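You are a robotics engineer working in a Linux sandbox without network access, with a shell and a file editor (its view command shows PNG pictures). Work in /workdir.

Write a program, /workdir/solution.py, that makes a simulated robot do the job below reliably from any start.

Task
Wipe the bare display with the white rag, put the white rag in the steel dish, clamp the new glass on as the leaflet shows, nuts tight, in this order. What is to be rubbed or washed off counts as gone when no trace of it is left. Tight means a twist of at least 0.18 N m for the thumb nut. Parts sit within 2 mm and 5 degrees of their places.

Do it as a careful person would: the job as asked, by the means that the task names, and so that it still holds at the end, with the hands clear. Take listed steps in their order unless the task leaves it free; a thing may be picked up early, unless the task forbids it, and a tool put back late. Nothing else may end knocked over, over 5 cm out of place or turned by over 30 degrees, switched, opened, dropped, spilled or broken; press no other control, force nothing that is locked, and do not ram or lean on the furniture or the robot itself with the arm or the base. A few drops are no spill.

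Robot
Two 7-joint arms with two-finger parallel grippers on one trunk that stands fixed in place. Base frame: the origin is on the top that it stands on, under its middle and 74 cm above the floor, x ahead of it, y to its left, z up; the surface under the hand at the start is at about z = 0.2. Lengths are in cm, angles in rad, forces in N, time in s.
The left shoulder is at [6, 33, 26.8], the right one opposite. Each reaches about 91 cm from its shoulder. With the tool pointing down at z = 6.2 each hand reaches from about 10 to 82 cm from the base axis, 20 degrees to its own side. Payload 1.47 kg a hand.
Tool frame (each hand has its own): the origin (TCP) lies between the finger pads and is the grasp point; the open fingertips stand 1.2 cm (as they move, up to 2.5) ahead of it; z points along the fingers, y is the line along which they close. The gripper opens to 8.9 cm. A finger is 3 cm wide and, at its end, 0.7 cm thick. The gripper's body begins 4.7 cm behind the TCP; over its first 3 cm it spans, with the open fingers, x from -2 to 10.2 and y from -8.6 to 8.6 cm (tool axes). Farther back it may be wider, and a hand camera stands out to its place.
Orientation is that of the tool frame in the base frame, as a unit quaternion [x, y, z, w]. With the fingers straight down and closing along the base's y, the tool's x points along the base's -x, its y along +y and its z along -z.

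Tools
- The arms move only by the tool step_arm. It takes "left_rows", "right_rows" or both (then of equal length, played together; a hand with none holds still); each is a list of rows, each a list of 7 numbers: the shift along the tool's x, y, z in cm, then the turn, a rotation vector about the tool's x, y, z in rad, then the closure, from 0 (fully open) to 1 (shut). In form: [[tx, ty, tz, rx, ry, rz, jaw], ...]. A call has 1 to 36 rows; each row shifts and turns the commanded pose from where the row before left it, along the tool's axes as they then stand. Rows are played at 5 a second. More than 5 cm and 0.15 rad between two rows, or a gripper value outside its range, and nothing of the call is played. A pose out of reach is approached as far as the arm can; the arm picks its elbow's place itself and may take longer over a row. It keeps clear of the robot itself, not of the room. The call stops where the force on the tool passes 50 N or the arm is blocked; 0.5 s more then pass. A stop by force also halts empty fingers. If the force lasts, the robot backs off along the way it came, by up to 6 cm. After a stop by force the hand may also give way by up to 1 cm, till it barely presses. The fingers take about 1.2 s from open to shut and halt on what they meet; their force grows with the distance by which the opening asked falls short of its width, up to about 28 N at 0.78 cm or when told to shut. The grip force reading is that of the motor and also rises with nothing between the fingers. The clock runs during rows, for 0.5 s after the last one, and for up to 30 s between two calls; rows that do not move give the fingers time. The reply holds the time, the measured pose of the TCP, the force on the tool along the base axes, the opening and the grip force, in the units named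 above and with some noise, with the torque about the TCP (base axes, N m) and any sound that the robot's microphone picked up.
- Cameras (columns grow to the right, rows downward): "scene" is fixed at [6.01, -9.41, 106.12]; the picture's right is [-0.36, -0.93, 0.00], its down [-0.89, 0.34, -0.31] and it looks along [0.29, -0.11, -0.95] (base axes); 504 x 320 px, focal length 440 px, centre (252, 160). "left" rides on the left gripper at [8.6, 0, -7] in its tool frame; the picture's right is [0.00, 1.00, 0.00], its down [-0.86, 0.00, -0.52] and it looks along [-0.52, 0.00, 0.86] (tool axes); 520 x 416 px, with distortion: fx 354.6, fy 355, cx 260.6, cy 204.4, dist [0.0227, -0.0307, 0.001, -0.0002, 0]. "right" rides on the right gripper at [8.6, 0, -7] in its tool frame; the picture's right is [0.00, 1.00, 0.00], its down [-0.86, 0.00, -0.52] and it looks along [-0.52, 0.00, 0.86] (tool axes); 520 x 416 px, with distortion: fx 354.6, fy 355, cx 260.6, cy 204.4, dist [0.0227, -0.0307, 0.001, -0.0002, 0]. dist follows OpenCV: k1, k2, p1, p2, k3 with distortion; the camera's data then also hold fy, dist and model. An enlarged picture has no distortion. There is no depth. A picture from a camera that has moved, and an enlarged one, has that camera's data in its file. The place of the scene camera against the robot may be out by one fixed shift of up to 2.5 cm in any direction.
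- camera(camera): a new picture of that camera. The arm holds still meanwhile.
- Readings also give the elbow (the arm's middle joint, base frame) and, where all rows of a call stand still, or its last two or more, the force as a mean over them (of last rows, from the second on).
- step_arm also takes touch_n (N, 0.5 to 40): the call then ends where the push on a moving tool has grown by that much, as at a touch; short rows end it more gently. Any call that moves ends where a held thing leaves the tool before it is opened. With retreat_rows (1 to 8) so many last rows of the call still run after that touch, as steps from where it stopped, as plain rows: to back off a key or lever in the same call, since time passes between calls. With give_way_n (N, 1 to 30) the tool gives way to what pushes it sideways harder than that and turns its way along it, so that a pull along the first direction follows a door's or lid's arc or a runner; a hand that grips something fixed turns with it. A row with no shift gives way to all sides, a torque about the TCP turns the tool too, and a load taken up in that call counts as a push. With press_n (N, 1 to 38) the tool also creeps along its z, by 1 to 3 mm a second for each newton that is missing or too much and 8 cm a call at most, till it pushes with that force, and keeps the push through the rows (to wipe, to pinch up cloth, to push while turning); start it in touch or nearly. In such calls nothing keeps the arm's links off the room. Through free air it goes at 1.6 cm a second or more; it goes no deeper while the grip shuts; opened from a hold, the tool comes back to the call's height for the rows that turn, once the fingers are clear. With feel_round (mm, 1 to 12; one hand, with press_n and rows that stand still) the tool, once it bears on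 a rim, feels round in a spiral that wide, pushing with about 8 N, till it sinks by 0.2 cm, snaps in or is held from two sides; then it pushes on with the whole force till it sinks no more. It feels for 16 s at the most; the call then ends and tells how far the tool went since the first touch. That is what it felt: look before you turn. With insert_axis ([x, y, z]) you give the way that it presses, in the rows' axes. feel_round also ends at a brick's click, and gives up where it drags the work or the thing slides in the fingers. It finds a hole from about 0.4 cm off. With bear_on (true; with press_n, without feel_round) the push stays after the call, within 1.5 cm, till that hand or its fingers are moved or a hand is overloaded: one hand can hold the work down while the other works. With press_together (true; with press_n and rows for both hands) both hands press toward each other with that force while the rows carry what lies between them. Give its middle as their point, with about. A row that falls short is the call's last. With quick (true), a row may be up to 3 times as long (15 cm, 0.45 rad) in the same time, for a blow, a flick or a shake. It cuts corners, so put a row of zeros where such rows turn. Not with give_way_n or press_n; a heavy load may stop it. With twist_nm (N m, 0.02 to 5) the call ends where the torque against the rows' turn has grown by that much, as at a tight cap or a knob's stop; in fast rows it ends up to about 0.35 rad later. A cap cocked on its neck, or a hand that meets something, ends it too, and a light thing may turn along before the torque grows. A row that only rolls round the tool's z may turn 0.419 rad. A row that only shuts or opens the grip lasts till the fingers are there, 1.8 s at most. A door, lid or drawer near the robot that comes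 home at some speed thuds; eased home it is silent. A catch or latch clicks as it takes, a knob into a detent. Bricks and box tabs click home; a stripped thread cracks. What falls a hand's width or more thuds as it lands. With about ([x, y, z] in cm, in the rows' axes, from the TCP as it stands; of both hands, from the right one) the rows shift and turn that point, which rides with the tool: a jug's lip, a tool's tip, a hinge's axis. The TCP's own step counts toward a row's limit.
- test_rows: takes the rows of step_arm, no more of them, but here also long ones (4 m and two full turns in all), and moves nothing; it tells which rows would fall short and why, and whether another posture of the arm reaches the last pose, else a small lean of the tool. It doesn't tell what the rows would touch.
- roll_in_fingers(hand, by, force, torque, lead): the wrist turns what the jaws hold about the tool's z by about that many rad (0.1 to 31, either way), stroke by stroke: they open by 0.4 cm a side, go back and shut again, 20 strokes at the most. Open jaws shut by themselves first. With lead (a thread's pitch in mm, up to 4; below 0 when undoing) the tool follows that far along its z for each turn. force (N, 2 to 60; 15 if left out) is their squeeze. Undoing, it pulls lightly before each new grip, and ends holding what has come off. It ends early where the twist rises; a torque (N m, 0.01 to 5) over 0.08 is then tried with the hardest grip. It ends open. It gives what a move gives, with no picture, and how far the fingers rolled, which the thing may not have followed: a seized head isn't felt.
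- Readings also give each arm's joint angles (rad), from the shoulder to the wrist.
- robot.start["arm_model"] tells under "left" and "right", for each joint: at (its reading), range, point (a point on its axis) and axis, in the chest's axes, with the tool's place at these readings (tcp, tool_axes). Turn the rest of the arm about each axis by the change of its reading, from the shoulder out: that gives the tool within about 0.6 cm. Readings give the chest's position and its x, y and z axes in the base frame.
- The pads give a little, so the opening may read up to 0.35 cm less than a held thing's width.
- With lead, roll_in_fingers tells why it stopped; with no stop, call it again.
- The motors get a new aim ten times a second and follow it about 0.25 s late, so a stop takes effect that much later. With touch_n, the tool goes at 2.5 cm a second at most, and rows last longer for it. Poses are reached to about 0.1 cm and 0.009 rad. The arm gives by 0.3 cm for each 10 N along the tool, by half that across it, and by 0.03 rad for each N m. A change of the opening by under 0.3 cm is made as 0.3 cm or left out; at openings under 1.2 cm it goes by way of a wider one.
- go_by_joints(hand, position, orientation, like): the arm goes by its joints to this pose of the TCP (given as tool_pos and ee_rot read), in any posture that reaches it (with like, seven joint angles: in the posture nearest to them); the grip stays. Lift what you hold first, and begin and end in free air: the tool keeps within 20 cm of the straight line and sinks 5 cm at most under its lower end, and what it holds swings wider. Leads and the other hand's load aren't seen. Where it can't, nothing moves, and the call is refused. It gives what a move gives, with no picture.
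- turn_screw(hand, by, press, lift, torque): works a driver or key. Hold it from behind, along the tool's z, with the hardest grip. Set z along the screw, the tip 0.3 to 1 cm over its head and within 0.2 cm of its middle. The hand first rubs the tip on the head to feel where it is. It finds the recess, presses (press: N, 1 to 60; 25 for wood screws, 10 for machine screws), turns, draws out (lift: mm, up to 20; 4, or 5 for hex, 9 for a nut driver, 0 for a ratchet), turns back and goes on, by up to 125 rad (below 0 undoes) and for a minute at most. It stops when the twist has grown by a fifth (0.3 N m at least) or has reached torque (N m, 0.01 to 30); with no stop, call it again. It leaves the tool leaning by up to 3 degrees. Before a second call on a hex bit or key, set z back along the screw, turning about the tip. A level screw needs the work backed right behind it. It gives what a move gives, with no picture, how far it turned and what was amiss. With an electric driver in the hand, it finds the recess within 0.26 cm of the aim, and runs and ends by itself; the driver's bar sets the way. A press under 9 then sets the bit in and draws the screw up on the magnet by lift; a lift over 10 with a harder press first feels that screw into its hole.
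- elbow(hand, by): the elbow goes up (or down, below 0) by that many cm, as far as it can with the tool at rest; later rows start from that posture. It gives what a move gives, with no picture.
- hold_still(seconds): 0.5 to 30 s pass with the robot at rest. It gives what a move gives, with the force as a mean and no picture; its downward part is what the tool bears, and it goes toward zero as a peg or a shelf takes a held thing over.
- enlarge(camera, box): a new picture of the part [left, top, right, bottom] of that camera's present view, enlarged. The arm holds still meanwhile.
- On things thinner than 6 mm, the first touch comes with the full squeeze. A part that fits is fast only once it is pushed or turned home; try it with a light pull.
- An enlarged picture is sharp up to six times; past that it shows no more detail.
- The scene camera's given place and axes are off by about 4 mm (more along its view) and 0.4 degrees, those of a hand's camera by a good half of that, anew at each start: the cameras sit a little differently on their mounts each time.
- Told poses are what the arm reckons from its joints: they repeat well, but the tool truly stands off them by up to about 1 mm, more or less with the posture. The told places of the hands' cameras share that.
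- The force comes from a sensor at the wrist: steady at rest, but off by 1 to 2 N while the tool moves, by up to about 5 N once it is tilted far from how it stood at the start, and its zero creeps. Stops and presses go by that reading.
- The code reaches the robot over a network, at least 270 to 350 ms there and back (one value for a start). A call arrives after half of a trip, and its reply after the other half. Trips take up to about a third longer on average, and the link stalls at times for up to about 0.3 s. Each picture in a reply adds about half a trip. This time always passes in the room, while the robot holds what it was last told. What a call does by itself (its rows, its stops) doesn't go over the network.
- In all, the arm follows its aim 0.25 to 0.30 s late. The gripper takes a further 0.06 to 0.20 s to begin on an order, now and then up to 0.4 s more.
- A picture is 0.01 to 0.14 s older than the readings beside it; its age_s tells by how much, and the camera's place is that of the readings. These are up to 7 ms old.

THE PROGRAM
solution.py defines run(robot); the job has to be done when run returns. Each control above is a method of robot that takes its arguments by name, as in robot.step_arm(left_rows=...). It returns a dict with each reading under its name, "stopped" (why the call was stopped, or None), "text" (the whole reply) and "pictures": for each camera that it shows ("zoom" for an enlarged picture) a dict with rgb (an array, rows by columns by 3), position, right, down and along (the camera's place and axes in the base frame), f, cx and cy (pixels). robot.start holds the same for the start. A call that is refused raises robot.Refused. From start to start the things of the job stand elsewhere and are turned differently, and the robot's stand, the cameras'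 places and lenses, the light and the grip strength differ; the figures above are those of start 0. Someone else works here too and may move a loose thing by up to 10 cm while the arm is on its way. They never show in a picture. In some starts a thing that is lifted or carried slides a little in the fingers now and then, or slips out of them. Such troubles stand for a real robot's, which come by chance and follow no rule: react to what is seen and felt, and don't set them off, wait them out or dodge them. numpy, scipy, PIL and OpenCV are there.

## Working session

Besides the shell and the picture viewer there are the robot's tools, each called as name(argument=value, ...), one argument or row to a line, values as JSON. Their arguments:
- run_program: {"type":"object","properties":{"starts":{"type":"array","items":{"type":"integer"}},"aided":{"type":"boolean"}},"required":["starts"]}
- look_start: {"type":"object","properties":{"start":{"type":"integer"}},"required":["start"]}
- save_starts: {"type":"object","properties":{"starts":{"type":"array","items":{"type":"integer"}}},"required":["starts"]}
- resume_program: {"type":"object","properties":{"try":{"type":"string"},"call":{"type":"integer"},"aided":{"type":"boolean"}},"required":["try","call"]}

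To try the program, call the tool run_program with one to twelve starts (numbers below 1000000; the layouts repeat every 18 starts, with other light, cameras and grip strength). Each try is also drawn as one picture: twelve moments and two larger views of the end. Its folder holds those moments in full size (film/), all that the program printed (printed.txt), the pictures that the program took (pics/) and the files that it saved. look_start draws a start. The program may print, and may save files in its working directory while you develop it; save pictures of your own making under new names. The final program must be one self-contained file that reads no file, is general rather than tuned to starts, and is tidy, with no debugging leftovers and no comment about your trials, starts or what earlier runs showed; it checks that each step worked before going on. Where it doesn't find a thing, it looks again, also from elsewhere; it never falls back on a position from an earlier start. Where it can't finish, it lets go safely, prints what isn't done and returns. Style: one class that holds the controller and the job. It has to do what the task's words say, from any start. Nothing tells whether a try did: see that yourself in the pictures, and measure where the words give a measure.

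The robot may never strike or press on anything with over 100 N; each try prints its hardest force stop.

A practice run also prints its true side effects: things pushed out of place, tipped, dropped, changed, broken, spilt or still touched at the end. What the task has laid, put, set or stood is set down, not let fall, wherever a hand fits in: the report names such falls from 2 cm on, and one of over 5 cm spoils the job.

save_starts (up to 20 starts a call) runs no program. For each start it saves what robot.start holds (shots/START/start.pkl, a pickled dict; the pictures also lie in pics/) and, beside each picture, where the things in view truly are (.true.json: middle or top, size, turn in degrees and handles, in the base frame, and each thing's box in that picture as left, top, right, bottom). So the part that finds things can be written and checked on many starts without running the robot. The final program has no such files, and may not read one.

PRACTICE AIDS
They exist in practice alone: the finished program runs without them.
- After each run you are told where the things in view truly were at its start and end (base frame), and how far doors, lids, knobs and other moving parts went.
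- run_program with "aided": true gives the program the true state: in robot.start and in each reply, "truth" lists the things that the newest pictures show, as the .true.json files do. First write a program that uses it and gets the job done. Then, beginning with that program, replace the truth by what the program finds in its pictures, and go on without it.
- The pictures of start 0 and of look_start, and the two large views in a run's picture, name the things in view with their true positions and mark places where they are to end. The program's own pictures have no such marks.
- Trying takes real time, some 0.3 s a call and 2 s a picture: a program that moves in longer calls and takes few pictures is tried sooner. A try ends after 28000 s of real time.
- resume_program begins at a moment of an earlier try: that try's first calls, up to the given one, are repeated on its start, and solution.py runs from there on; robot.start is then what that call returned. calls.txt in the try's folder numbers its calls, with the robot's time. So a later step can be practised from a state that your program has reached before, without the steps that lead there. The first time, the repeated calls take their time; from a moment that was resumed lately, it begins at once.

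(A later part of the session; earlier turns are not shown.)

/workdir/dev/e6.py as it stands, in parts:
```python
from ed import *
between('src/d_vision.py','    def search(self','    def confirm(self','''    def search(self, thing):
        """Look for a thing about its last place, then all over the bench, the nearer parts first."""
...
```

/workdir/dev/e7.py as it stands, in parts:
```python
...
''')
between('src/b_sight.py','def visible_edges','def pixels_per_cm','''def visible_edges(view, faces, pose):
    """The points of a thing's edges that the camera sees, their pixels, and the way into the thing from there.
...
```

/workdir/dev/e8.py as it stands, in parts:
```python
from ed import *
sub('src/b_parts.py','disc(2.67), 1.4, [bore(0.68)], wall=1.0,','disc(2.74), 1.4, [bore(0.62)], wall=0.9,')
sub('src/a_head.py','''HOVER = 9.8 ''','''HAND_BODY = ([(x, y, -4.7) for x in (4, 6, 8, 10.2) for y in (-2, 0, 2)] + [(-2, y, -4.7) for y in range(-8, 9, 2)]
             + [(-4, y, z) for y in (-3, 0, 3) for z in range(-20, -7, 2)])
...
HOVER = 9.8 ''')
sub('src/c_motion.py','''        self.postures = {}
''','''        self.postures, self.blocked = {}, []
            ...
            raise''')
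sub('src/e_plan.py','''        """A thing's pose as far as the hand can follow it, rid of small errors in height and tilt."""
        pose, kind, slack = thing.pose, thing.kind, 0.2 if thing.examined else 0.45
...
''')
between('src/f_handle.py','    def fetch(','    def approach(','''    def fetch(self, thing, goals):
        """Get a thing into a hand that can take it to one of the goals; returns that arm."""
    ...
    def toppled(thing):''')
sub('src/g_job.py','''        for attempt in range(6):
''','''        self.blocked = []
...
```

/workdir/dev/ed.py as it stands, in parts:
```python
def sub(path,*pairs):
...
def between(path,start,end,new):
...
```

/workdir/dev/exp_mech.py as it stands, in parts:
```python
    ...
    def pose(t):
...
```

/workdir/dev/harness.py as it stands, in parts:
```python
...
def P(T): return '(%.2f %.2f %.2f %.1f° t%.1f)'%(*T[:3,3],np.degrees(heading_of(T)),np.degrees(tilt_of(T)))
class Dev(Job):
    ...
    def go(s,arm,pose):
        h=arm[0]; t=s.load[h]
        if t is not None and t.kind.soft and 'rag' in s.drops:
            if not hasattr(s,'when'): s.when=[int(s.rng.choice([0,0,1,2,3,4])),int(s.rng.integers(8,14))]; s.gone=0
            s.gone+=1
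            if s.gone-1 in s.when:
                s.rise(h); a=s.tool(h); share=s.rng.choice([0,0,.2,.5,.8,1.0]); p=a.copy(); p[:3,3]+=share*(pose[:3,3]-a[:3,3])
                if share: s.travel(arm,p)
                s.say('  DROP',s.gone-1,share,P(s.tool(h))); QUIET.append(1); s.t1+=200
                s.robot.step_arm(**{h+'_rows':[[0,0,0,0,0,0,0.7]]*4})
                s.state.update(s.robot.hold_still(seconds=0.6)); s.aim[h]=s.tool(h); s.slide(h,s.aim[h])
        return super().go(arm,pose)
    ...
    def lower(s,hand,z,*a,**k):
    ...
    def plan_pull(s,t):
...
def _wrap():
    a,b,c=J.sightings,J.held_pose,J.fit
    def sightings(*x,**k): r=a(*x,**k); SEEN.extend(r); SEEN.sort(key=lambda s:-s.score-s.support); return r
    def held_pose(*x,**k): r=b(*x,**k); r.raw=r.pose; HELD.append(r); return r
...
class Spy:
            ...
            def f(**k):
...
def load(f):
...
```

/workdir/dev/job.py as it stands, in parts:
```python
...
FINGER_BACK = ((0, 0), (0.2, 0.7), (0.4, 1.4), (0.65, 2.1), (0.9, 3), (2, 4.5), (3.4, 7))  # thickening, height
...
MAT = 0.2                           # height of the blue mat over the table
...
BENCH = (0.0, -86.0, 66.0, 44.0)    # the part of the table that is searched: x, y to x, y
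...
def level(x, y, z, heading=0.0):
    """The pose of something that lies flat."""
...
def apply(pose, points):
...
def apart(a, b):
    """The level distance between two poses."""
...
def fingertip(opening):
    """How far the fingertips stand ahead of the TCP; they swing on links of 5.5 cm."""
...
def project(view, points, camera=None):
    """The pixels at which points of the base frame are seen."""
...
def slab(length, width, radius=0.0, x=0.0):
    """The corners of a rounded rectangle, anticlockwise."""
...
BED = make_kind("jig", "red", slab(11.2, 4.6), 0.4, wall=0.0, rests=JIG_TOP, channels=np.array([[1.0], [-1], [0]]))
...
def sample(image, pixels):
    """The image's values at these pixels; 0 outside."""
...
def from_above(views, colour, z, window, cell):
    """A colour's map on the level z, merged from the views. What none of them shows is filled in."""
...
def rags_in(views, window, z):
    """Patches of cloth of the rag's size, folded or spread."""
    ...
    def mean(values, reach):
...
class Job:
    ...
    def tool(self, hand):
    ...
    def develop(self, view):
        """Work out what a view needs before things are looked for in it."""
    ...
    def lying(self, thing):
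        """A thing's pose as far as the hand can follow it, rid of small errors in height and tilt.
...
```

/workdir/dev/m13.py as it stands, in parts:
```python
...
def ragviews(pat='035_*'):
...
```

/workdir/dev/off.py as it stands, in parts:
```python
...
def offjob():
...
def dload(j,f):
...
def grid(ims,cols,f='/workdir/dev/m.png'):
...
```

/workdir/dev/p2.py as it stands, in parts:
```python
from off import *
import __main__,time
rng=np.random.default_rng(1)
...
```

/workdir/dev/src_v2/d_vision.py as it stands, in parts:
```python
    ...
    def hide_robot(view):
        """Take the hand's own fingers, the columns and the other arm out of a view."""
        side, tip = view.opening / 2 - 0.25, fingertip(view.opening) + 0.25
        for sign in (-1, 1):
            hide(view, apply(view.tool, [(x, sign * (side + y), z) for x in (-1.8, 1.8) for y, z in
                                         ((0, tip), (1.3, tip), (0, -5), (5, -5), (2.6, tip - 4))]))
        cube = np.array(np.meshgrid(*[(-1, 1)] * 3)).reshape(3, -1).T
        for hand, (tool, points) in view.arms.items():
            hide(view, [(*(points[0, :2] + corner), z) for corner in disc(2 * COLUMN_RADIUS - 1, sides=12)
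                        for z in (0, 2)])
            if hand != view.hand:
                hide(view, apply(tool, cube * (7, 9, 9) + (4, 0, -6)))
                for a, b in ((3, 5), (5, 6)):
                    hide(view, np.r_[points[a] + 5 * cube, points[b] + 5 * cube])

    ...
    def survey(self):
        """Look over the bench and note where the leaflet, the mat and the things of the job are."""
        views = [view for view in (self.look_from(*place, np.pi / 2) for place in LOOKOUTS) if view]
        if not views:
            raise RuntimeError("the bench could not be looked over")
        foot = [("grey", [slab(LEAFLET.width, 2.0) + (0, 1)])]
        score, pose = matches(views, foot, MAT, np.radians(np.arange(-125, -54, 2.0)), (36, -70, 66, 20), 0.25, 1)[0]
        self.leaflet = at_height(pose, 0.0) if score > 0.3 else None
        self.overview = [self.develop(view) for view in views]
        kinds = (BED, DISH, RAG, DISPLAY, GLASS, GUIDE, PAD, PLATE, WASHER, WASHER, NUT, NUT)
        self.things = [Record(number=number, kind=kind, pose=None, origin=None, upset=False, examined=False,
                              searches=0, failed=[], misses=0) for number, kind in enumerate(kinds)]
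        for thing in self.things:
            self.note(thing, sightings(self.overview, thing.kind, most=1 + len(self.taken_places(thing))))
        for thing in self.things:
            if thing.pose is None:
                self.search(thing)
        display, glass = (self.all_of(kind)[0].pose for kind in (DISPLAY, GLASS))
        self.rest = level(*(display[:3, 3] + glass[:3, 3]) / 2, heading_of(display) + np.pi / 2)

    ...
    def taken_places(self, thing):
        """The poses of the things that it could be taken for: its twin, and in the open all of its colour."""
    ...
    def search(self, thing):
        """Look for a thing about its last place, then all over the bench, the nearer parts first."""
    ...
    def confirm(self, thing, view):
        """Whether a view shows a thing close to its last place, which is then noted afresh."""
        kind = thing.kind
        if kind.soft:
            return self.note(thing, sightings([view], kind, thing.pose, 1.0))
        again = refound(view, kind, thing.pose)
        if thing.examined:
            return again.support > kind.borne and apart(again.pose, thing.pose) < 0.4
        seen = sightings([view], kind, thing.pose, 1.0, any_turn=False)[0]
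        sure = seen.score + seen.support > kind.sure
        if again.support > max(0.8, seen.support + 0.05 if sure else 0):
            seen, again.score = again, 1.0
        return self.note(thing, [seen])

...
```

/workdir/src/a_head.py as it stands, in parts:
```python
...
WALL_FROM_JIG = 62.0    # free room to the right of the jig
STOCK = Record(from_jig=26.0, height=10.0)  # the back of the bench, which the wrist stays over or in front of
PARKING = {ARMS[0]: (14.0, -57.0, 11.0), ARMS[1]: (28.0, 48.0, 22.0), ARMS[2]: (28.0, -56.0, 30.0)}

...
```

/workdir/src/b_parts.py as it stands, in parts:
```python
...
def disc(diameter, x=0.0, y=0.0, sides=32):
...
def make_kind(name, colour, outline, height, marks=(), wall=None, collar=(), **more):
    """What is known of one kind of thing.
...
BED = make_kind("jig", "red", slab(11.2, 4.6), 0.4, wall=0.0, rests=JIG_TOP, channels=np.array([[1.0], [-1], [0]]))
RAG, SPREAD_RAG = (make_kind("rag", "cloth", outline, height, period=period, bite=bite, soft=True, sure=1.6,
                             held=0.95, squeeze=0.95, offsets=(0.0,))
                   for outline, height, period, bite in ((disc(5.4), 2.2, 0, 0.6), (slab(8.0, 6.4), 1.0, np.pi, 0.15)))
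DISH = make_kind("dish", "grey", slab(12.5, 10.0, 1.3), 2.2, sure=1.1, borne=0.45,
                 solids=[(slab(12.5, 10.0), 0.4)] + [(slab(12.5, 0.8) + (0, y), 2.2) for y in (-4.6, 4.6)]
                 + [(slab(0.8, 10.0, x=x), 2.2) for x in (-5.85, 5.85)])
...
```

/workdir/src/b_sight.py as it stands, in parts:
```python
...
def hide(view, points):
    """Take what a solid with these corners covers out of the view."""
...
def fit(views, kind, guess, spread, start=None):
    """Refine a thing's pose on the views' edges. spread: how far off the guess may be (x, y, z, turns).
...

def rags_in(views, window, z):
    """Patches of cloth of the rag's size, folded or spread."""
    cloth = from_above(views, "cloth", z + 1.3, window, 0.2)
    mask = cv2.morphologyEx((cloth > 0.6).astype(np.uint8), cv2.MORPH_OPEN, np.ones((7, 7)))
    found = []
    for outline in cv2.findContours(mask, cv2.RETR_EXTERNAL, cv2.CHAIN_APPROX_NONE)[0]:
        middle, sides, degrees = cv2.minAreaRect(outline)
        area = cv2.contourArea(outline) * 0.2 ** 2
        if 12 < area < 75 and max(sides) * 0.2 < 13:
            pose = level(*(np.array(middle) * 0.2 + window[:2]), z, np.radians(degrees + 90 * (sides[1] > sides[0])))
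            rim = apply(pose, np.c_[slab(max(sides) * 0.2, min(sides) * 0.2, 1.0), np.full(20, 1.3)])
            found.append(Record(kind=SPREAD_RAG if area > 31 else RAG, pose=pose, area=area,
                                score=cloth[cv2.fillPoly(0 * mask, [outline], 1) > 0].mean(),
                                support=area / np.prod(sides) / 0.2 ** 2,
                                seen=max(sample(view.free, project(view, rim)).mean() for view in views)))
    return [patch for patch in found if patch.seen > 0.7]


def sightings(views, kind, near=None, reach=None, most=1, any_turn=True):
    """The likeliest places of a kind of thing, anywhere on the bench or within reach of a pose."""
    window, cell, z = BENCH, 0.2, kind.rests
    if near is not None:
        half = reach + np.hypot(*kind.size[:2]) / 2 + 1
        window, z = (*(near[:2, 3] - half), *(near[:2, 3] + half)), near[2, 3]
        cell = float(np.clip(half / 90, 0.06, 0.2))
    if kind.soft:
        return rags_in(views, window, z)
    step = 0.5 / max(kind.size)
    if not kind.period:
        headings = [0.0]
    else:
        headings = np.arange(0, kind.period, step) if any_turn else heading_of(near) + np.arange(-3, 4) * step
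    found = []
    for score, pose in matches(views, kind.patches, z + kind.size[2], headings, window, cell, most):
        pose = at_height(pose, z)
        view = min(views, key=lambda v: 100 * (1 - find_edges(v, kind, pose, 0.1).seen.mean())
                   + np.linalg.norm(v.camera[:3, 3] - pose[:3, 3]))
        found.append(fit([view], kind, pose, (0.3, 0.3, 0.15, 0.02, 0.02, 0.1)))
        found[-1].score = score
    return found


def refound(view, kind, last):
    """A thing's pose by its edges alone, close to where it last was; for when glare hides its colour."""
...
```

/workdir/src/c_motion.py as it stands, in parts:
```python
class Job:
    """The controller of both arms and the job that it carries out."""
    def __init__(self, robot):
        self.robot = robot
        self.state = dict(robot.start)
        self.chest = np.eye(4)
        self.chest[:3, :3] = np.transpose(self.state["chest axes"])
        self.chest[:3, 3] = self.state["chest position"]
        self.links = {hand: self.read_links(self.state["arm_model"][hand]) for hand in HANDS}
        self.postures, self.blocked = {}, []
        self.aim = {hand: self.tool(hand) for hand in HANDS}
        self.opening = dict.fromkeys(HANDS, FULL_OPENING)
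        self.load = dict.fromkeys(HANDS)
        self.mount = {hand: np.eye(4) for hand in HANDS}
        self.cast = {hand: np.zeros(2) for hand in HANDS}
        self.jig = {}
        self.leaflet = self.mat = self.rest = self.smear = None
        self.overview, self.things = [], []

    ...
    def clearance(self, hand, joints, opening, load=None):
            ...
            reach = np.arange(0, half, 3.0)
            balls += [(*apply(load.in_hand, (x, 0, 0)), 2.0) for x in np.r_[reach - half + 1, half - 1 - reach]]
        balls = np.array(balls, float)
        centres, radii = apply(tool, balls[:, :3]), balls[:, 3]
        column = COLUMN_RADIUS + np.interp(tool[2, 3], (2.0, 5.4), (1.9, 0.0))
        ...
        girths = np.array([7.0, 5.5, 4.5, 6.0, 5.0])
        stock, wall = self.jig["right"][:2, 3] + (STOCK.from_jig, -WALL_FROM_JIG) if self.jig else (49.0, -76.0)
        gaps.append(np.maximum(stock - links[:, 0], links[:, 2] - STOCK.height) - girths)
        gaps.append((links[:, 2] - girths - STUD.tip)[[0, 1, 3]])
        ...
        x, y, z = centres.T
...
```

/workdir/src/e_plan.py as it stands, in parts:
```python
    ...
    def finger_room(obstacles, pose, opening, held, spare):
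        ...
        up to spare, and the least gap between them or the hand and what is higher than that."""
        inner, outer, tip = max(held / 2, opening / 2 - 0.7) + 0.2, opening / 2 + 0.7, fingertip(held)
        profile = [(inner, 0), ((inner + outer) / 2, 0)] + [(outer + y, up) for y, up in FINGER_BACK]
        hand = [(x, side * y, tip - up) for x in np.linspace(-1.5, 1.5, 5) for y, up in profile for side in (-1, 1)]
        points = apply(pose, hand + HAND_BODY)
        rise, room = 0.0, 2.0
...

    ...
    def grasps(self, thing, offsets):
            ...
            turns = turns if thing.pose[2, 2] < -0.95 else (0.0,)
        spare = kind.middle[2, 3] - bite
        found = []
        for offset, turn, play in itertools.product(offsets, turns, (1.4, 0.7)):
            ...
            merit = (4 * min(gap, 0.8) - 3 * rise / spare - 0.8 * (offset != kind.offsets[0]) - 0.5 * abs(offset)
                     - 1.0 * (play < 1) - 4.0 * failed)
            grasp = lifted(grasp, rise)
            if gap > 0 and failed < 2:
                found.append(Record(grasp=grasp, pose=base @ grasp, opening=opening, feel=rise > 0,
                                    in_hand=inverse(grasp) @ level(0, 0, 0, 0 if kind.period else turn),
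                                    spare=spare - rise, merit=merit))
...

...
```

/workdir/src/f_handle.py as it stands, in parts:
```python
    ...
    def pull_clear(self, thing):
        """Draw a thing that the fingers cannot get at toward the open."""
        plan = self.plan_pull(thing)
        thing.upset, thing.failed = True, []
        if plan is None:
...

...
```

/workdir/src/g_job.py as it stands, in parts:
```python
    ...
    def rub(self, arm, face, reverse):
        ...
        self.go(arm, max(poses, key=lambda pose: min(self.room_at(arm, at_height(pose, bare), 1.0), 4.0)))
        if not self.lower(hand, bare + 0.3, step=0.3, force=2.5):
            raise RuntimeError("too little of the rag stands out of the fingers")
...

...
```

```bash
cd /workdir && cp -r src dev/src_v3 && cat dev/ed.py && cat dev/m13.py && cd dev && cat > e1.py <<'EOF'
from ed import *
sub('src/c_motion.py',
"""        stock, wall = self.jig["right"][:2, 3] + (STOCK.from_jig, -WALL_FROM_JIG) if self.jig else (49.0, -76.0)
""","""        stock, wall = self.bounds
""",
"""        self.jig = {}
""","""        self.jig, self.bounds = {}, NEAREST_BOUNDS
""")
sub('src/a_head.py',
"""PARKING =""","""NEAREST_BOUNDS = (49.0, -76.0)              # x of the stock and y of the wall until the jig has been seen
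PARKING =""")
sub('src/d_vision.py',
"""        for thing in self.things:
            if thing.pose is None:
                self.search(thing)
""","""        for thing in self.things:
            if thing.pose is None:
                self.search(thing)
            if thing.kind is BED:
                self.bounds = thing.pose[:2, 3] + (STOCK.from_jig, -WALL_FROM_JIG)
""",
"""        again = refound(view, kind, thing.pose)
        if thing.examined:
            return again.support > kind.borne and apart(again.pose, thing.pose) < 0.4
        seen = sightings([view], kind, thing.pose, 1.0, any_turn=False)[0]
""","""        last = thing.pose if thing.examined else self.lying(thing)
        again = refound(view, kind, last)
        if thing.examined:
            return again.support > kind.borne and apart(again.pose, last) < 0.4
        seen = sightings([view], kind, last, 1.0, any_turn=False)[0]
""")
sub('src/b_sight.py',
"""        found.append(fit([view], kind, pose, (0.3, 0.3, 0.15, 0.02, 0.02, 0.1)))
        found[-1].score = score
""","""        seen = fit([view], kind, pose, (0.3, 0.3, 0.15, 0.02, 0.02, 0.1))
        if score > 0.5 and seen.support < 0.6:
            seen = max(seen, refound(view, kind, pose), key=lambda either: either.support)
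        seen.score = score
        found.append(seen)
""")
EOF
python3 e1.py && cd .. && sh dev/build.sh dev && cat > dev/p3.py <<'EOF'
from off import *
import collections
R=sorted(glob.glob('/workdir/runs/02[78]_*')+glob.glob('/workdir/runs/035_*'))[int(sys.argv[1])::2]
for r in R:
    j=offjob(); F=sorted(glob.glob(r+'/v*survey.pkl')+glob.glob(r+'/v*survey_look_from.pkl'))[:4]
    V=[load(f) for f in F]
    V=[dload(j,f) for f in F]; j.leaflet=None
    it=iter(V); j.look_from=lambda *a:next(it,None); out=[]
    def note(t,found):
        ok=Job.note(j,t,found); f=sorted([x for x in found if x.seen>.4 and all(apart(x.pose,p)>1.5 for p in j.taken_places(t))],key=lambda x:-x.score-x.support)
        out.append('%s %s%s'%(t.kind.name[:4],'/'.join('%.2f'%(x.score+x.support-x.kind.sure) for x in f[:2]),'' if ok else '!!')); return ok
    j.note=note
    def nosearch(t): t.pose=level(0,0,0)
    j.search=nosearch
    j.survey(); print(r[-12:],' '.join(out),flush=True)
EOF
cd dev && ls ../runs/035_start432 | head -8; (python3 p3.py 0 > /tmp/a.txt & python3 p3.py 1 > /tmp/b.txt; wait); cat /tmp/a.txt /tmp/b.txt | sort
```

```text
def sub(path,*pairs):
    p='/workdir/'+path; s=open(p).read()
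    for a,b in zip(pairs[::2],pairs[1::2]):
        assert s.count(a)==1,(path,s.count(a),a[:80])
        s=s.replace(a,b)
    open(p,'w').write(s)
def between(path,start,end,new):
    p='/workdir/'+path; s=open(p).read(); i=s.index(start); k=s.index(end,i) if end else len(s)
    open(p,'w').write(s[:i]+new+s[k:])
from off import *
import re
j=offjob(); ims=[]
def ragviews(pat='035_*'):
  for d in sorted(glob.glob('/workdir/runs/'+pat)):
    L=open(d+'/log.txt').read().split('\n'); times=[float(l[1:l.index('|')]) for l in L if re.search(r'DROP \d+ ',l)]
    F=[(f,pickle.load(open(f,'rb'))) for f in sorted(glob.glob(d+'/v*look_from.pkl'))]
    for t in times:
        fs=[f for f,x in F if x['time']>t][:2]
        yield d[-3:],[dload(j,f) for f in fs]
if __name__=='__main__':
  for run,V in ragviews():
    v=V[-1]; T=[t for t in v.now if t['name']=='white rag']
    if not T: print(run,'norag'); continue
    c=project(v,np.array(T[0]['centre'],float)); r=9*pixels_per_cm(v,level(*T[0]['centre']))
    im=cv2.resize(cv2.getRectSubPix(np.clip(v.rgb*1.2,0,255)[...,::-1].astype(np.uint8),(int(2*r),)*2,tuple(map(float,c))),(200,200),interpolation=cv2.INTER_AREA)
    m=cv2.resize(cv2.getRectSubPix((v.colours['cloth']*255).astype(np.uint8),(int(2*r),)*2,tuple(map(float,c))),(200,200))
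    cv2.putText(im,run+'/'+v.file.split('/v')[-1][:3],(3,14),0,0.5,(0,255,255),1); ims+= [im,np.dstack([m]*3)]
  grid(ims,8)
calls.txt
face038.npy
face040.npy
face042.npy
face089.npy
face091.npy
face093.npy
face095.npy
027_start400 jig 0.47 dish 0.56 rag 0.28 disp 0.55 glas 0.46 end  0.51 pad 0.49/-0.28 pres 0.49 wash 0.29/0.18 wash 0.18/-0.69 nut 0.64 nut 0.45
027_start401 jig 0.43 dish 0.60 rag 0.31 disp 0.30 glas 0.41 end  0.58 pad 0.45/-0.30 pres 0.35 wash 0.27/0.25 wash 0.25/-0.60 nut 0.48 nut 0.49
027_start402 jig 0.46 dish 0.44 rag 0.29 disp 0.25 glas 0.33 end  0.49 pad 0.22/-0.44 pres 0.43 wash 0.52/0.47 wash 0.47/-0.41 nut 0.57 nut 0.52
027_start403 jig 0.47 dish 0.48 rag 0.27 disp 0.52 glas 0.43 end  0.50 pad 0.47/-0.29 pres 0.31 wash 0.46/0.38 wash 0.38/-0.65 nut 0.59 nut 0.69
027_start404 jig 0.41 dish 0.71 rag 0.26/0.06 disp 0.60 glas 0.37 end  0.62 pad 0.46/-0.31 pres 0.42 wash 0.42/0.29 wash 0.29/-0.62 nut 0.75 nut 0.60
027_start405 jig 0.45 dish 0.36 rag 0.25 disp 0.56 glas 0.16 end  0.15 pad 0.52/-0.23 pres 0.46 wash 0.24/0.23 wash 0.23/-0.45 nut 0.58 nut 0.51
027_start406 jig 0.49 dish 0.70 rag 0.30 disp 0.61 glas 0.36 end  0.67 pad 0.49/-0.25 pres 0.48 wash 0.35/0.26 wash 0.26/-0.44 nut 0.61 nut 0.54
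027_start407 jig 0.47 dish 0.71 rag 0.27 disp 0.44 glas 0.37 end  0.42 pad 0.51/-0.28 pres 0.41 wash 0.32/0.25 wash 0.25/-0.57 nut 0.53 nut 0.52
027_start408 jig 0.48 dish 0.51 rag 0.26 disp 0.73 glas 0.37 end  0.64 pad 0.47/-0.29 pres 0.44 wash 0.30/0.23 wash 0.23/-0.67 nut 0.53 nut 0.64
027_start409 jig 0.50 dish 0.73 rag 0.23 disp 0.18 glas 0.35 end  0.59 pad 0.47/-0.30 pres 0.44 wash 0.53/0.29 wash 0.29/-0.39 nut 0.64 nut 0.50
027_start410 jig 0.39 dish 0.29 rag 0.31 disp 0.54 glas 0.44 end  0.48 pad 0.47/-0.25 pres 0.41 wash 0.38/0.33 wash 0.33/-0.52 nut 0.62 nut 0.22
027_start411 jig 0.46 dish 0.73 rag 0.28 disp 0.58 glas 0.42 end  0.53 pad 0.47/-0.21 pres 0.40 wash 0.22/0.15 wash 0.15/-0.50 nut 0.53 nut 0.61
028_start420 jig 0.51 dish 0.42 rag 0.30 disp 0.12 glas 0.19 end  0.48 pad 0.51/-0.18 pres 0.44 wash 0.52/0.51 wash 0.51 nut 0.52 nut 0.52
028_start421 jig 0.48 dish 0.65 rag 0.28/-0.06 disp 0.59 glas 0.45 end  0.47 pad 0.48/-0.28 pres 0.07 wash 0.48/0.37 wash 0.37/-0.54 nut 0.62 nut 0.65
028_start422 jig 0.35 dish 0.51 rag 0.29 disp 0.61 glas 0.41 end  0.60 pad 0.43/-0.30 pres 0.39 wash 0.42/0.31 wash 0.31/-0.53 nut 0.77 nut 0.52
028_start423 jig 0.41 dish 0.39 rag 0.30 disp 0.49 glas 0.41 end  0.54 pad 0.49/-0.08 pres 0.43 wash 0.22/0.19 wash 0.19 nut 0.53 nut 0.47
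028_start424 jig 0.38 dish 0.59 rag 0.27 disp 0.61 glas 0.38 end  0.61 pad 0.45/-0.29 pres 0.42 wash 0.33/0.23 wash 0.23/-0.54 nut 0.46 nut 0.53
028_start425 jig 0.40 dish 0.36 rag 0.29 disp 0.44 glas 0.40 end  0.46 pad 0.47/-0.29 pres 0.40 wash 0.29/0.21 wash 0.21/-0.53 nut 0.51 nut 0.46
028_start426 jig 0.43 dish 0.50 rag 0.29 disp 0.72 glas 0.39 end  0.63 pad 0.49/-0.26 pres 0.45 wash 0.53/0.37 wash 0.37/-0.54 nut 0.56 nut 0.60
028_start427 jig 0.45 dish 0.49 rag 0.30 disp 0.56 glas 0.36 end  0.54 pad 0.49/-0.26 pres 0.40 wash 0.46/0.29 wash 0.29/-0.54 nut 0.75 nut 0.51
028_start428 jig 0.39 dish 0.64 rag 0.26 disp 0.28 glas 0.43 end  0.44 pad 0.48/-0.26 pres 0.39 wash 0.36/0.21 wash 0.21/-0.73 nut 0.47 nut 0.48
028_start429 jig 0.47 dish 0.38 rag 0.26 disp 0.55 glas 0.40 end  0.49 pad 0.50/-0.28 pres 0.41 wash 0.27/0.09 wash 0.09 nut 0.59 nut 0.44
028_start430 jig 0.43 dish 0.38 rag 0.30 disp 0.17 glas 0.40 end  0.62 pad 0.49/-0.27 pres 0.42 wash 0.52/0.22 wash 0.22/-0.67 nut 0.49 nut 0.57
028_start431 jig 0.22 dish 0.61 rag 0.27 disp 0.43 glas 0.42 end  0.57 pad 0.42/-0.25 pres 0.25 wash 0.24/0.22 wash 0.22/-0.85 nut 0.50 nut 0.48
035_start432 jig 0.43 dish 0.30 rag 0.27 disp 0.53 glas 0.39 end  0.37 pad 0.49/-0.26 pres 0.42 wash 0.28/0.19 wash 0.19/-0.70 nut 0.45 nut 0.46
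035_start433 jig 0.47 dish 0.70 rag 0.30 disp 0.58 glas 0.39 end  0.56 pad 0.50/-0.27 pres 0.14 wash 0.34/0.30 wash 0.30/-0.42 nut 0.58 nut 0.53
035_start434 jig 0.45 dish 0.40 rag 0.29 disp 0.37 glas 0.36 end  0.58 pad 0.45/-0.29 pres 0.43 wash 0.37/0.29 wash 0.29/-0.73 nut 0.50 nut 0.48
035_start435 jig 0.47 dish 0.63 rag 0.26 disp 0.26 glas 0.40 end  0.49 pad 0.48/-0.29 pres 0.43 wash 0.30/0.28 wash 0.28/-0.64 nut 0.53 nut 0.67
035_start436 jig 0.45 dish 0.47 rag 0.25 disp 0.53 glas 0.45 end  0.58 pad 0.48/-0.27 pres 0.50 wash 0.29/0.25 wash 0.25/-0.76 nut 0.63 nut 0.48
035_start437 jig 0.44 dish 0.45 rag 0.32 disp 0.67 glas 0.39 end  0.57 pad 0.47/-0.30 pres 0.36 wash 0.33/0.19 wash 0.19/-0.62 nut 0.49 nut 0.52
035_start438 jig 0.45 dish 0.49 rag 0.24 disp 0.40 glas 0.36 end  0.51 pad 0.26/-0.35 pres 0.47 wash 0.44/0.43 wash 0.43/-0.50 nut 0.55 nut 0.61
035_start439 jig 0.44 dish 0.59 rag 0.30 disp 0.58 glas 0.43 end  0.48 pad 0.48/-0.27 pres 0.22 wash 0.42/0.42 wash 0.42/-0.80 nut 0.73 nut 0.57
035_start440 jig 0.45 dish 0.43 rag 0.29 disp 0.59 glas 0.43 end  0.61 pad 0.46/-0.29 pres 0.38 wash 0.40/0.27 wash 0.27/-0.53 nut 0.60 nut 0.71
035_start441 jig 0.42 dish 0.60 rag 0.28 disp 0.28 glas 0.23 end  0.51 pad 0.49/-0.27 pres 0.31 wash 0.24/0.20 wash 0.20/-0.76 nut 0.50 nut 0.48
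035_start442 jig 0.37 dish 0.46 rag 0.28/0.01 disp 0.54 glas 0.40 end  0.58 pad 0.45/-0.29 pres 0.47 wash 0.29/0.21 wash 0.21/-0.61 nut 0.51 nut 0.57
035_start443 jig 0.45 dish 0.42 rag 0.30 disp 0.58 glas 0.41 end  0.46 pad 0.49/-0.27 pres 0.42 wash 0.27/0.24 wash 0.24/-0.58 nut 0.56 nut 0.52
```

```bash
cd /workdir/dev && cat > p4.py <<'EOF'
from off import *
from m13 import ragviews
def cands(views,window,z=MAT):
    cloth = from_above(views, "cloth", z + 1.3, window, 0.2)
    mask = cv2.morphologyEx((cloth > 0.6).astype(np.uint8), cv2.MORPH_OPEN, np.ones((5, 5)))
    for o in cv2.findContours(mask, cv2.RETR_EXTERNAL, cv2.CHAIN_APPROX_NONE)[0]:
        m,s,d=cv2.minAreaRect(o); a=cv2.contourArea(o)*.04
        if 6<a<100 and max(s)*.2<14:
            pose = level(*(np.array(m) * 0.2 + window[:2]), z, np.radians(d + 90 * (s[1] > s[0])))
            rim = apply(pose, np.c_[slab(max(s) * 0.2, min(s) * 0.2, .5), np.full(20, 1.3)])
            yield pose[:2,3],a,np.array(s)*.2,cloth[cv2.fillPoly(0*mask,[o],1)>0].mean(),a/np.prod(s)/.04,max(sample(v.free, project(v, rim)).mean() for v in views)
def show(tag,V,window,T):
    out=[]
    for p,a,s,sc,su,se in cands(V,window):
        if se>0.7: out.append('%s(%.0f %.0f) a%.0f %.1fx%.1f %.2f+%.2f/%.2f'%('T' if T is not None and np.hypot(*(p-T))<3 else 'F',*p,a,max(s),min(s),sc,su,se))
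    print(tag,' | '.join(out),flush=True)
if sys.argv[1]=='s':
  for r in sorted(glob.glob('/workdir/runs/02[78]_*')+glob.glob('/workdir/runs/035_*')):
    j=offjob(); F=sorted(glob.glob(r+'/v*survey_look_from.pkl'))[:4]; V=[dload(j,f) for f in F]
    st=pickle.load(open(r+'/state03.st','rb')); j.leaflet=st['leaflet']; V=[j.develop(v) for v in V]
    show(r[-3:],V,BENCH,st['things'][2].pose[:2,3])
else:
  for run,V in ragviews():
    T=[t for t in V[-1].now if t['name']=='white rag']; T=np.array(T[0]['centre'][:2]) if T else None
    c=V[0].tool[:2,3]; show(run,V,(*(c-18),*(c+18)),T)
EOF
sed -i 's/^import __main__,time/import __main__,time/' p2.py; (python3 p4.py s > /tmp/a.txt 2>&1 & python3 p4.py d > /tmp/b.txt 2>&1; wait); grep F /tmp/a.txt | sed 's/T([^|]*//'; tail -3 /tmp/a.txt; echo; cat /tmp/b.txt
```

```text
410 | F(14 -78) a6 4.7x2.1 0.70+0.65/1.00
  File "/workdir/dev/p4.py", line 20, in <module>
FileNotFoundError: [Errno 2] No such file or directory: '/workdir/runs/028_start420/state03.st'
    st=pickle.load(open(r+'/state03.st','rb')); j.leaflet=st['leaflet']; V=[j.develop(v) for v in V]
                   ~~~~^^^^^^^^^^^^^^^^^^^^^^
FileNotFoundError: [Errno 2] No such file or directory: '/workdir/runs/028_start420/state03.st'

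432 T(26 -12) a15 5.3x4.2 0.91+0.69/1.00
432 T(26 -12) a15 5.3x4.2 0.91+0.69/1.00
433 T(28 3) a33 8.4x5.0 0.99+0.78/1.00
433 T(28 3) a33 8.4x5.0 0.99+0.78/1.00
434 T(34 -16) a8 3.9x2.9 0.89+0.69/1.00
435 T(36 -25) a21 5.8x4.4 0.99+0.81/1.00
435 
436 T(23 -0) a32 7.9x5.2 0.95+0.79/1.00
436 T(23 -0) a32 7.9x5.2 0.95+0.79/1.00
437 T(44 -8) a30 7.3x5.3 0.95+0.77/1.00
437 T(44 -8) a30 7.3x5.3 0.95+0.77/1.00
438 T(26 -26) a39 8.8x5.2 0.99+0.85/1.00
439 T(31 9) a33 8.5x4.6 0.99+0.84/1.00
440 T(20 2) a40 8.1x5.4 0.99+0.93/1.00
441 
441 
442 
443 T(15 -3) a39 8.3x5.5 0.97+0.85/1.00
443 
```

```bash
cd /workdir/dev && cat > p5.py <<'EOF'
from off import *
ims=[]
for r in ('027_start404','028_start421','035_start442'):
    r='/workdir/runs/'+r
    j=offjob(); F=sorted(glob.glob(r+'/v*survey_look_from.pkl'))[:4]; V=[dload(j,f) for f in F]
    it=iter(V); j.look_from=lambda *a:next(it,None); j.survey()
    for s in rags_in(j.overview,BENCH,MAT): print(r[-3:],P(s.pose),s.area,s.score,s.support,s.seen)
    ims.append((from_above(j.overview,'cloth',1.5,BENCH,0.2)*255).astype(np.uint8))
grid(ims,3)
EOF
python3 p5.py; cd ..; for n in 435 441 442; do grep -A4 'DROP [0-9]* ' runs/035_start$n/log.txt | grep -A4 -E 'DROP [0-9]+ [0-9]' | cut -c1-150 | head -12; done
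```

```text
404 (39.10 -26.90 0.20 90.0° t0.0) 18.620000000000005 0.97487694 0.8866666666666667 1.0
404 (35.20 -83.60 0.20 180.0° t0.0) 13.360000000000003 0.74947006 0.907608695652174 1.0
404 (46.90 -84.10 0.20 180.0° t0.0) 21.840000000000003 0.74464625 0.711864406779661 1.0
421 (41.40 -11.42 0.20 85.6° t0.0) 19.140000000000004 0.87939864 0.6606109703965695 1.0
421 (39.00 -21.80 0.20 90.0° t0.0) 18.940000000000005 0.9711032 0.9105769230769232 1.0
442 (43.80 -17.00 0.20 90.0° t0.0) 13.560000000000002 0.74746954 0.8647959183673469 1.0
442 (38.80 -26.70 0.20 90.0° t0.0) 18.840000000000003 0.93710643 0.942 1.0
[  97.2|  150]   DROP 0 0.0 (38.95 -25.81 9.71 -75.0° t0.1)
[ 102.5|  160]    LOST in step_arm None [[38.97, -25.84, 9.78], [13.97, -57.02, 10.97]] [0.0, 8.89]
Mishap: the rag slipped out of the fingers.
[ 119.1|  183]   examine 15 rag True (36.35 -24.98 0.20 -75.0° t0.0) 0.98+0.84/1.00 [21] TRUE [36.4, -25.2] None yNone tNone
[ 119.1|  194]   PULL (('right', 'folded'), '(36.35 -24.98 4.82 -75.0° t0.0)', array([ 2.08, -5.01]))
--
[ 291.4|  969]   DROP 13 0.8 (42.46 -15.84 11.44 -94.3° t0.2)
[ 304.7| 1030]   lower to 3.39 touch 3.94 part 0.86
[ 309.5| 1045]   stow_rag 28 rag True (42.29 -16.50 0.86 -94.3° t0.0) 0.99+0.75/1.00 [25] TRUE [42.1, -16.7] None yNone tNone
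[ 309.5| 1045]   confirm 28 dish True (42.42 -16.31 0.07 175.3° t0.1) 0.94+0.93/0.95  TRUE [42.5, -16.5] [0.2, 2.4] y175.0 t0
[ 309.5| 1045] == place_on_jig nut #12
[ 103.8|  190]   DROP 2 0.2 (26.37 -7.45 18.76 -169.7° t0.2)
[ 116.1|  249]   lower to 4.38 touch 4.87 part 1.79
[ 135.6|  378]   confirm 16 display True (23.77 -3.19 1.17 10.0° t0.6) 0.62+1.00/0.68  TRUE [23.6, -3.2] [1.3, 1.6] y10.0 t0
[ 135.6|  378]   smear 0.015 0.015
[ 142.8|  414]   lower to 4.38 touch 4.81 part 1.73
--
[ 186.9|  680]   DROP 9 1.0 (24.97 2.60 20.97 -170.4° t0.3)
[ 195.7|  720]   confirm 20 display True (23.76 -3.20 1.18 9.9° t0.8) 0.63+0.97/0.68  TRUE [23.6, -3.2] [1.3, 1.6] y10.0 t0
[ 195.7|  720]   smear 0.011 0.015
[ 195.7|  720] == stow_rag #4
[ 198.5|  735]   confirm 21 dish True (39.78 -18.72 0.05 100.1° t0.2) 0.77+0.94/0.81  TRUE [39.6, -18.7] [0.2, 2.4] y-80.0 t0
[ 129.8|  390]   DROP 4 1.0 (23.62 4.70 21.03 24.1° t0.0)
[ 135.9|  420]   confirm 17 display True (27.83 0.59 1.21 24.3° t0.5) 0.65+0.81/0.68  TRUE [27.9, 0.8] [1.3, 1.6] y24.0 t0
[ 135.9|  420]   smear 0.001 0.001
[ 145.9|  474]   lower to 4.37 touch 4.97 part 1.89
[ 165.4|  594]   confirm 19 display True (27.90 0.58 1.19 23.8° t0.6) 0.56+0.88/0.69  TRUE [27.9, 0.8] [1.3, 1.6] y24.0 t0
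```

View /workdir/dev/m.png

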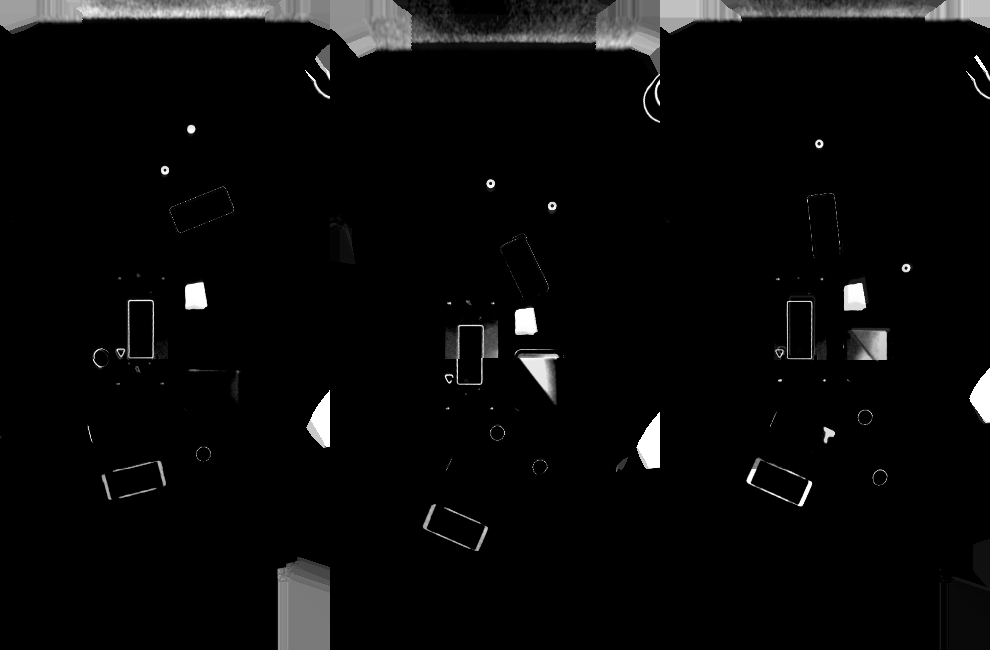

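```bash
cd /workdir/dev && cat > e2.py <<'EOF'
from ed import *
between('src/b_parts.py','RAG, SPREAD_RAG =','DISH =',
'''RAG, SPREAD_RAG = (make_kind("rag", "cloth", disc(width), height, period=0, bite=bite, soft=True, sure=1.1,
                             held=0.95, squeeze=0.95, offsets=offsets)
                   for width, height, bite, offsets in ((5.4, 2.2, 0.6, (0.0,)), (4.2, 1.0, 0.15, (0.0, 1.2, -1.2))))
''')
between('src/b_sight.py','def rags_in','def sightings',
'''def rags_in(views, window, z):
    """Patches of cloth of the rag's size, folded or spread, each with x along its short side."""
    cloth = from_above(views, "cloth", z + 1.3, window, 0.2)
    mask = cv2.morphologyEx((cloth > 0.6).astype(np.uint8), cv2.MORPH_OPEN, np.ones((7, 7)))
    found = []
    for outline in cv2.findContours(mask, cv2.RETR_EXTERNAL, cv2.CHAIN_APPROX_NONE)[0]:
        middle, sides, degrees = cv2.minAreaRect(outline)
        area, (width, length) = cv2.contourArea(outline) * 0.2 ** 2, np.sort(sides) * 0.2
        if 6 < area < 75 and length < 13:
            pose = level(*(np.array(middle) * 0.2 + window[:2]), z, np.radians(degrees + 90 * (sides[1] < sides[0])))
            rim = apply(pose, np.c_[slab(width, length, 0.6), np.full(20, 1.3)])
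            found.append(Record(kind=SPREAD_RAG if area > 28 else RAG, pose=pose, area=area,
                                score=cloth[cv2.fillPoly(0 * mask, [outline], 1) > 0].mean(),
                                support=area / width / length / 3,
                                seen=max(sample(view.free, project(view, rim)).mean() for view in views)))
    return [patch for patch in found if patch.seen > 0.7]


''')
sub('src/d_vision.py',
'''        """Take the hand's own fingers, the columns and the other arm out of a view."""
''','''        """Take the hand's own fingers, the mast, the columns and the other arm out of a view."""
''',
'''        for hand, (tool, points) in view.arms.items():
''','''        hide(view, [(x, y, z) for x, y in disc(9.0, x=-2, sides=12) for z in range(0, 30, 3)])
        for hand, (tool, points) in view.arms.items():
''')
sub('src/e_plan.py',
'''        inner, outer, tip = max(held / 2, opening / 2 - 0.7) + 0.2, opening / 2 + 0.7, fingertip(held)
        profile = [(inner, 0), ((inner + outer) / 2, 0)] + [(outer + y, up) for y, up in FINGER_BACK]
''','''        outer, tip = opening / 2 + 0.7, fingertip(held)
        profile = [(y, 0) for y in np.arange(held / 2 + 0.2, outer, 0.6)] + [(outer + y, up) for y, up in FINGER_BACK]
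''',
'''        spare = kind.middle[2, 3] - bite
''','''        spare = DISH.size[2] if kind.soft else kind.middle[2, 3] - bite
''',
'''                     - 1.0 * (play < 1) - 4.0 * failed)
''','''                     - 1.0 * (play < 1) - 4.0 * failed - (kind is SPREAD_RAG) * abs(np.sin(turn)))
''',
'''opening=opening, feel=rise > 0,
''','''opening=opening, feel=rise > 0 and not kind.soft,
''')
sub('src/f_handle.py',
'''        plan = self.plan_pull(thing)
''','''        plan = None if thing.kind.soft else self.plan_pull(thing)
''')
sub('src/g_job.py',
'''self.lower(hand, bare + 0.3, step=0.3, force=2.5)''','''self.lower(hand, bare + 0.15, step=0.3, force=2.5)''')
EOF
python3 e2.py; sed -i 's/\[\[0,0,0,0,0,0,0.7\]\]\*4/[[0,0,0,0,0,0,0.35]]*5/' harness.py; cd ..; sh dev/build.sh dev; cd dev; python3 p1.py 6
```

```text
/017_start13 leaflet (0.53 0.26 0.00 -1.0° t0.0) jig 0.30 dish 0.29 rag 0.22 disp 0.33 glas 0.32 end  0.12 pad 0.13 pres 0.32 wash 0.17 wash 0.20 nut 0.29 nut 0.25 8s
     rag rf o0.0 w1.4 m4.2 | end  rf o0.0 w1.4 m4.2 | disp lu o-0.0 w1.4 m3.8 | glas lu o0.0 w1.4 m4.0 | pad rf o-0.0 w1.4 m4.1 | pres rf o2.4 w1.4 m2.6 | wash rf o-0.0 w1.4 m3.8 FEEL | wash rf o0.0 w1.4 m3.8 FEEL | nut lu o0.0 w1.4 m4.1 | nut lu o0.0 w1.4 m4.2 1s
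s/017_start7 leaflet (0.15 0.34 0.00 -1.0° t0.0) jig 0.16 dish 0.42 rag 0.22 disp 0.16 glas 0.18 end  0.42 pad 0.35 pres 0.46 wash 0.34 wash 0.23 nut 0.23 nut 0.22 8s
     rag rf o0.0 w1.4 m4.2 | end  rf o-0.0 w1.4 m4.2 | disp lu o0.0 w1.4 m4.2 | glas rf o0.0 w1.4 m4.1 | pad rf o-0.0 w1.4 m4.2 | pres rf o-7.0 w1.4 m-1.9 FEEL | wash rf o0.0 w1.4 m3.8 FEEL | wash rf o0.0 w1.4 m3.8 FEEL | nut rf o-0.0 w1.4 m4.2 | nut rf o0.0 w1.4 m4.2 3s
s/018_start0 leaflet (-0.22 0.03 0.00 0.0° t0.0) jig 0.11 dish 0.20 rag 0.32 disp 0.03 glas 0.02 end  0.26 pad 0.17 pres 0.23 wash 0.24 wash 0.35 nut 0.05 nut 0.06 8s
     rag rf o0.0 w1.4 m4.2 | end  rf o0.0 w1.4 m4.1 | disp lu o0.0 w1.4 m4.2 | glas lu o-0.0 w1.4 m4.2 | pad rf o-0.0 w1.4 m4.2 | pres rf o2.4 w1.4 m2.7 | wash rf o0.0 w1.4 m3.8 FEEL | wash rf o0.0 w1.4 m3.8 FEEL | nut lu o0.0 w1.4 m4.2 | nut rf o0.0 w1.4 m4.2 1s
s/018_start1 leaflet (0.28 0.10 0.00 -1.0° t0.0) jig 0.11 dish 0.01 rag 0.41 disp 0.16 glas 0.13 end  0.17 pad 0.16 pres 0.20 wash 0.13 wash 0.17 nut 0.09 nut 0.12 8s
     rag rf o0.0 w1.4 m4.2 | end  rf o0.0 w1.4 m4.0 | disp lu o0.0 w1.4 m4.2 | glas lu o-0.0 w1.4 m4.2 | pad rf o-0.0 w1.4 m4.2 | pres rf o-2.4 w1.4 m1.1 FEEL | wash rf o0.0 w1.4 m3.8 FEEL | wash rf o-0.0 w1.4 m3.1 FEEL | nut rf o0.0 w1.4 m4.2 | nut lu o0.0 w1.4 m4.2 1s
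/018_start12 leaflet (1.10 0.06 0.00 1.0° t0.0) jig 0.23 dish 0.31 rag 0.41 disp 0.23 glas 0.32 end  0.15 pad 0.14 pres 0.14 wash 0.20 wash 0.15 nut 0.20 nut 0.19 8s
     rag lu o0.0 w1.4 m4.2 | end  rf o0.0 w1.4 m4.2 | disp lu o0.0 w1.4 m4.0 | glas lu o0.0 w1.4 m4.1 | pad rf o-0.0 w1.4 m4.2 | pres rf o2.4 w1.4 m2.9 | wash rf o0.0 w1.4 m3.8 FEEL | wash lu o-0.0 w1.4 m3.8 FEEL | nut lu o-0.0 w1.4 m4.2 | nut rf o-0.0 w1.4 m4.2 1s
/018_start14 leaflet (0.02 0.64 0.00 -0.0° t0.0) jig 0.16 dish 0.19 rag 0.64 disp 0.09 glas 0.07 end  0.44 pad 0.48 pres 0.58 wash 0.46 wash 0.09 nut 0.29 nut 0.20 8s
     rag lu o0.0 w1.4 m4.2 | end  rf o-0.0 w1.4 m4.1 | disp lu o0.0 w1.4 m4.1 | glas lu o0.0 w1.4 m4.1 | pad rf o-0.0 w1.4 m4.1 | pres rf o-2.4 w1.4 m2.0 | wash rf o0.0 w1.4 m3.8 FEEL | wash lu o-0.7 w1.4 m2.2 FEEL | nut lu o0.0 w1.4 m4.1 | nut lu o0.0 w1.4 m4.2 1s
```

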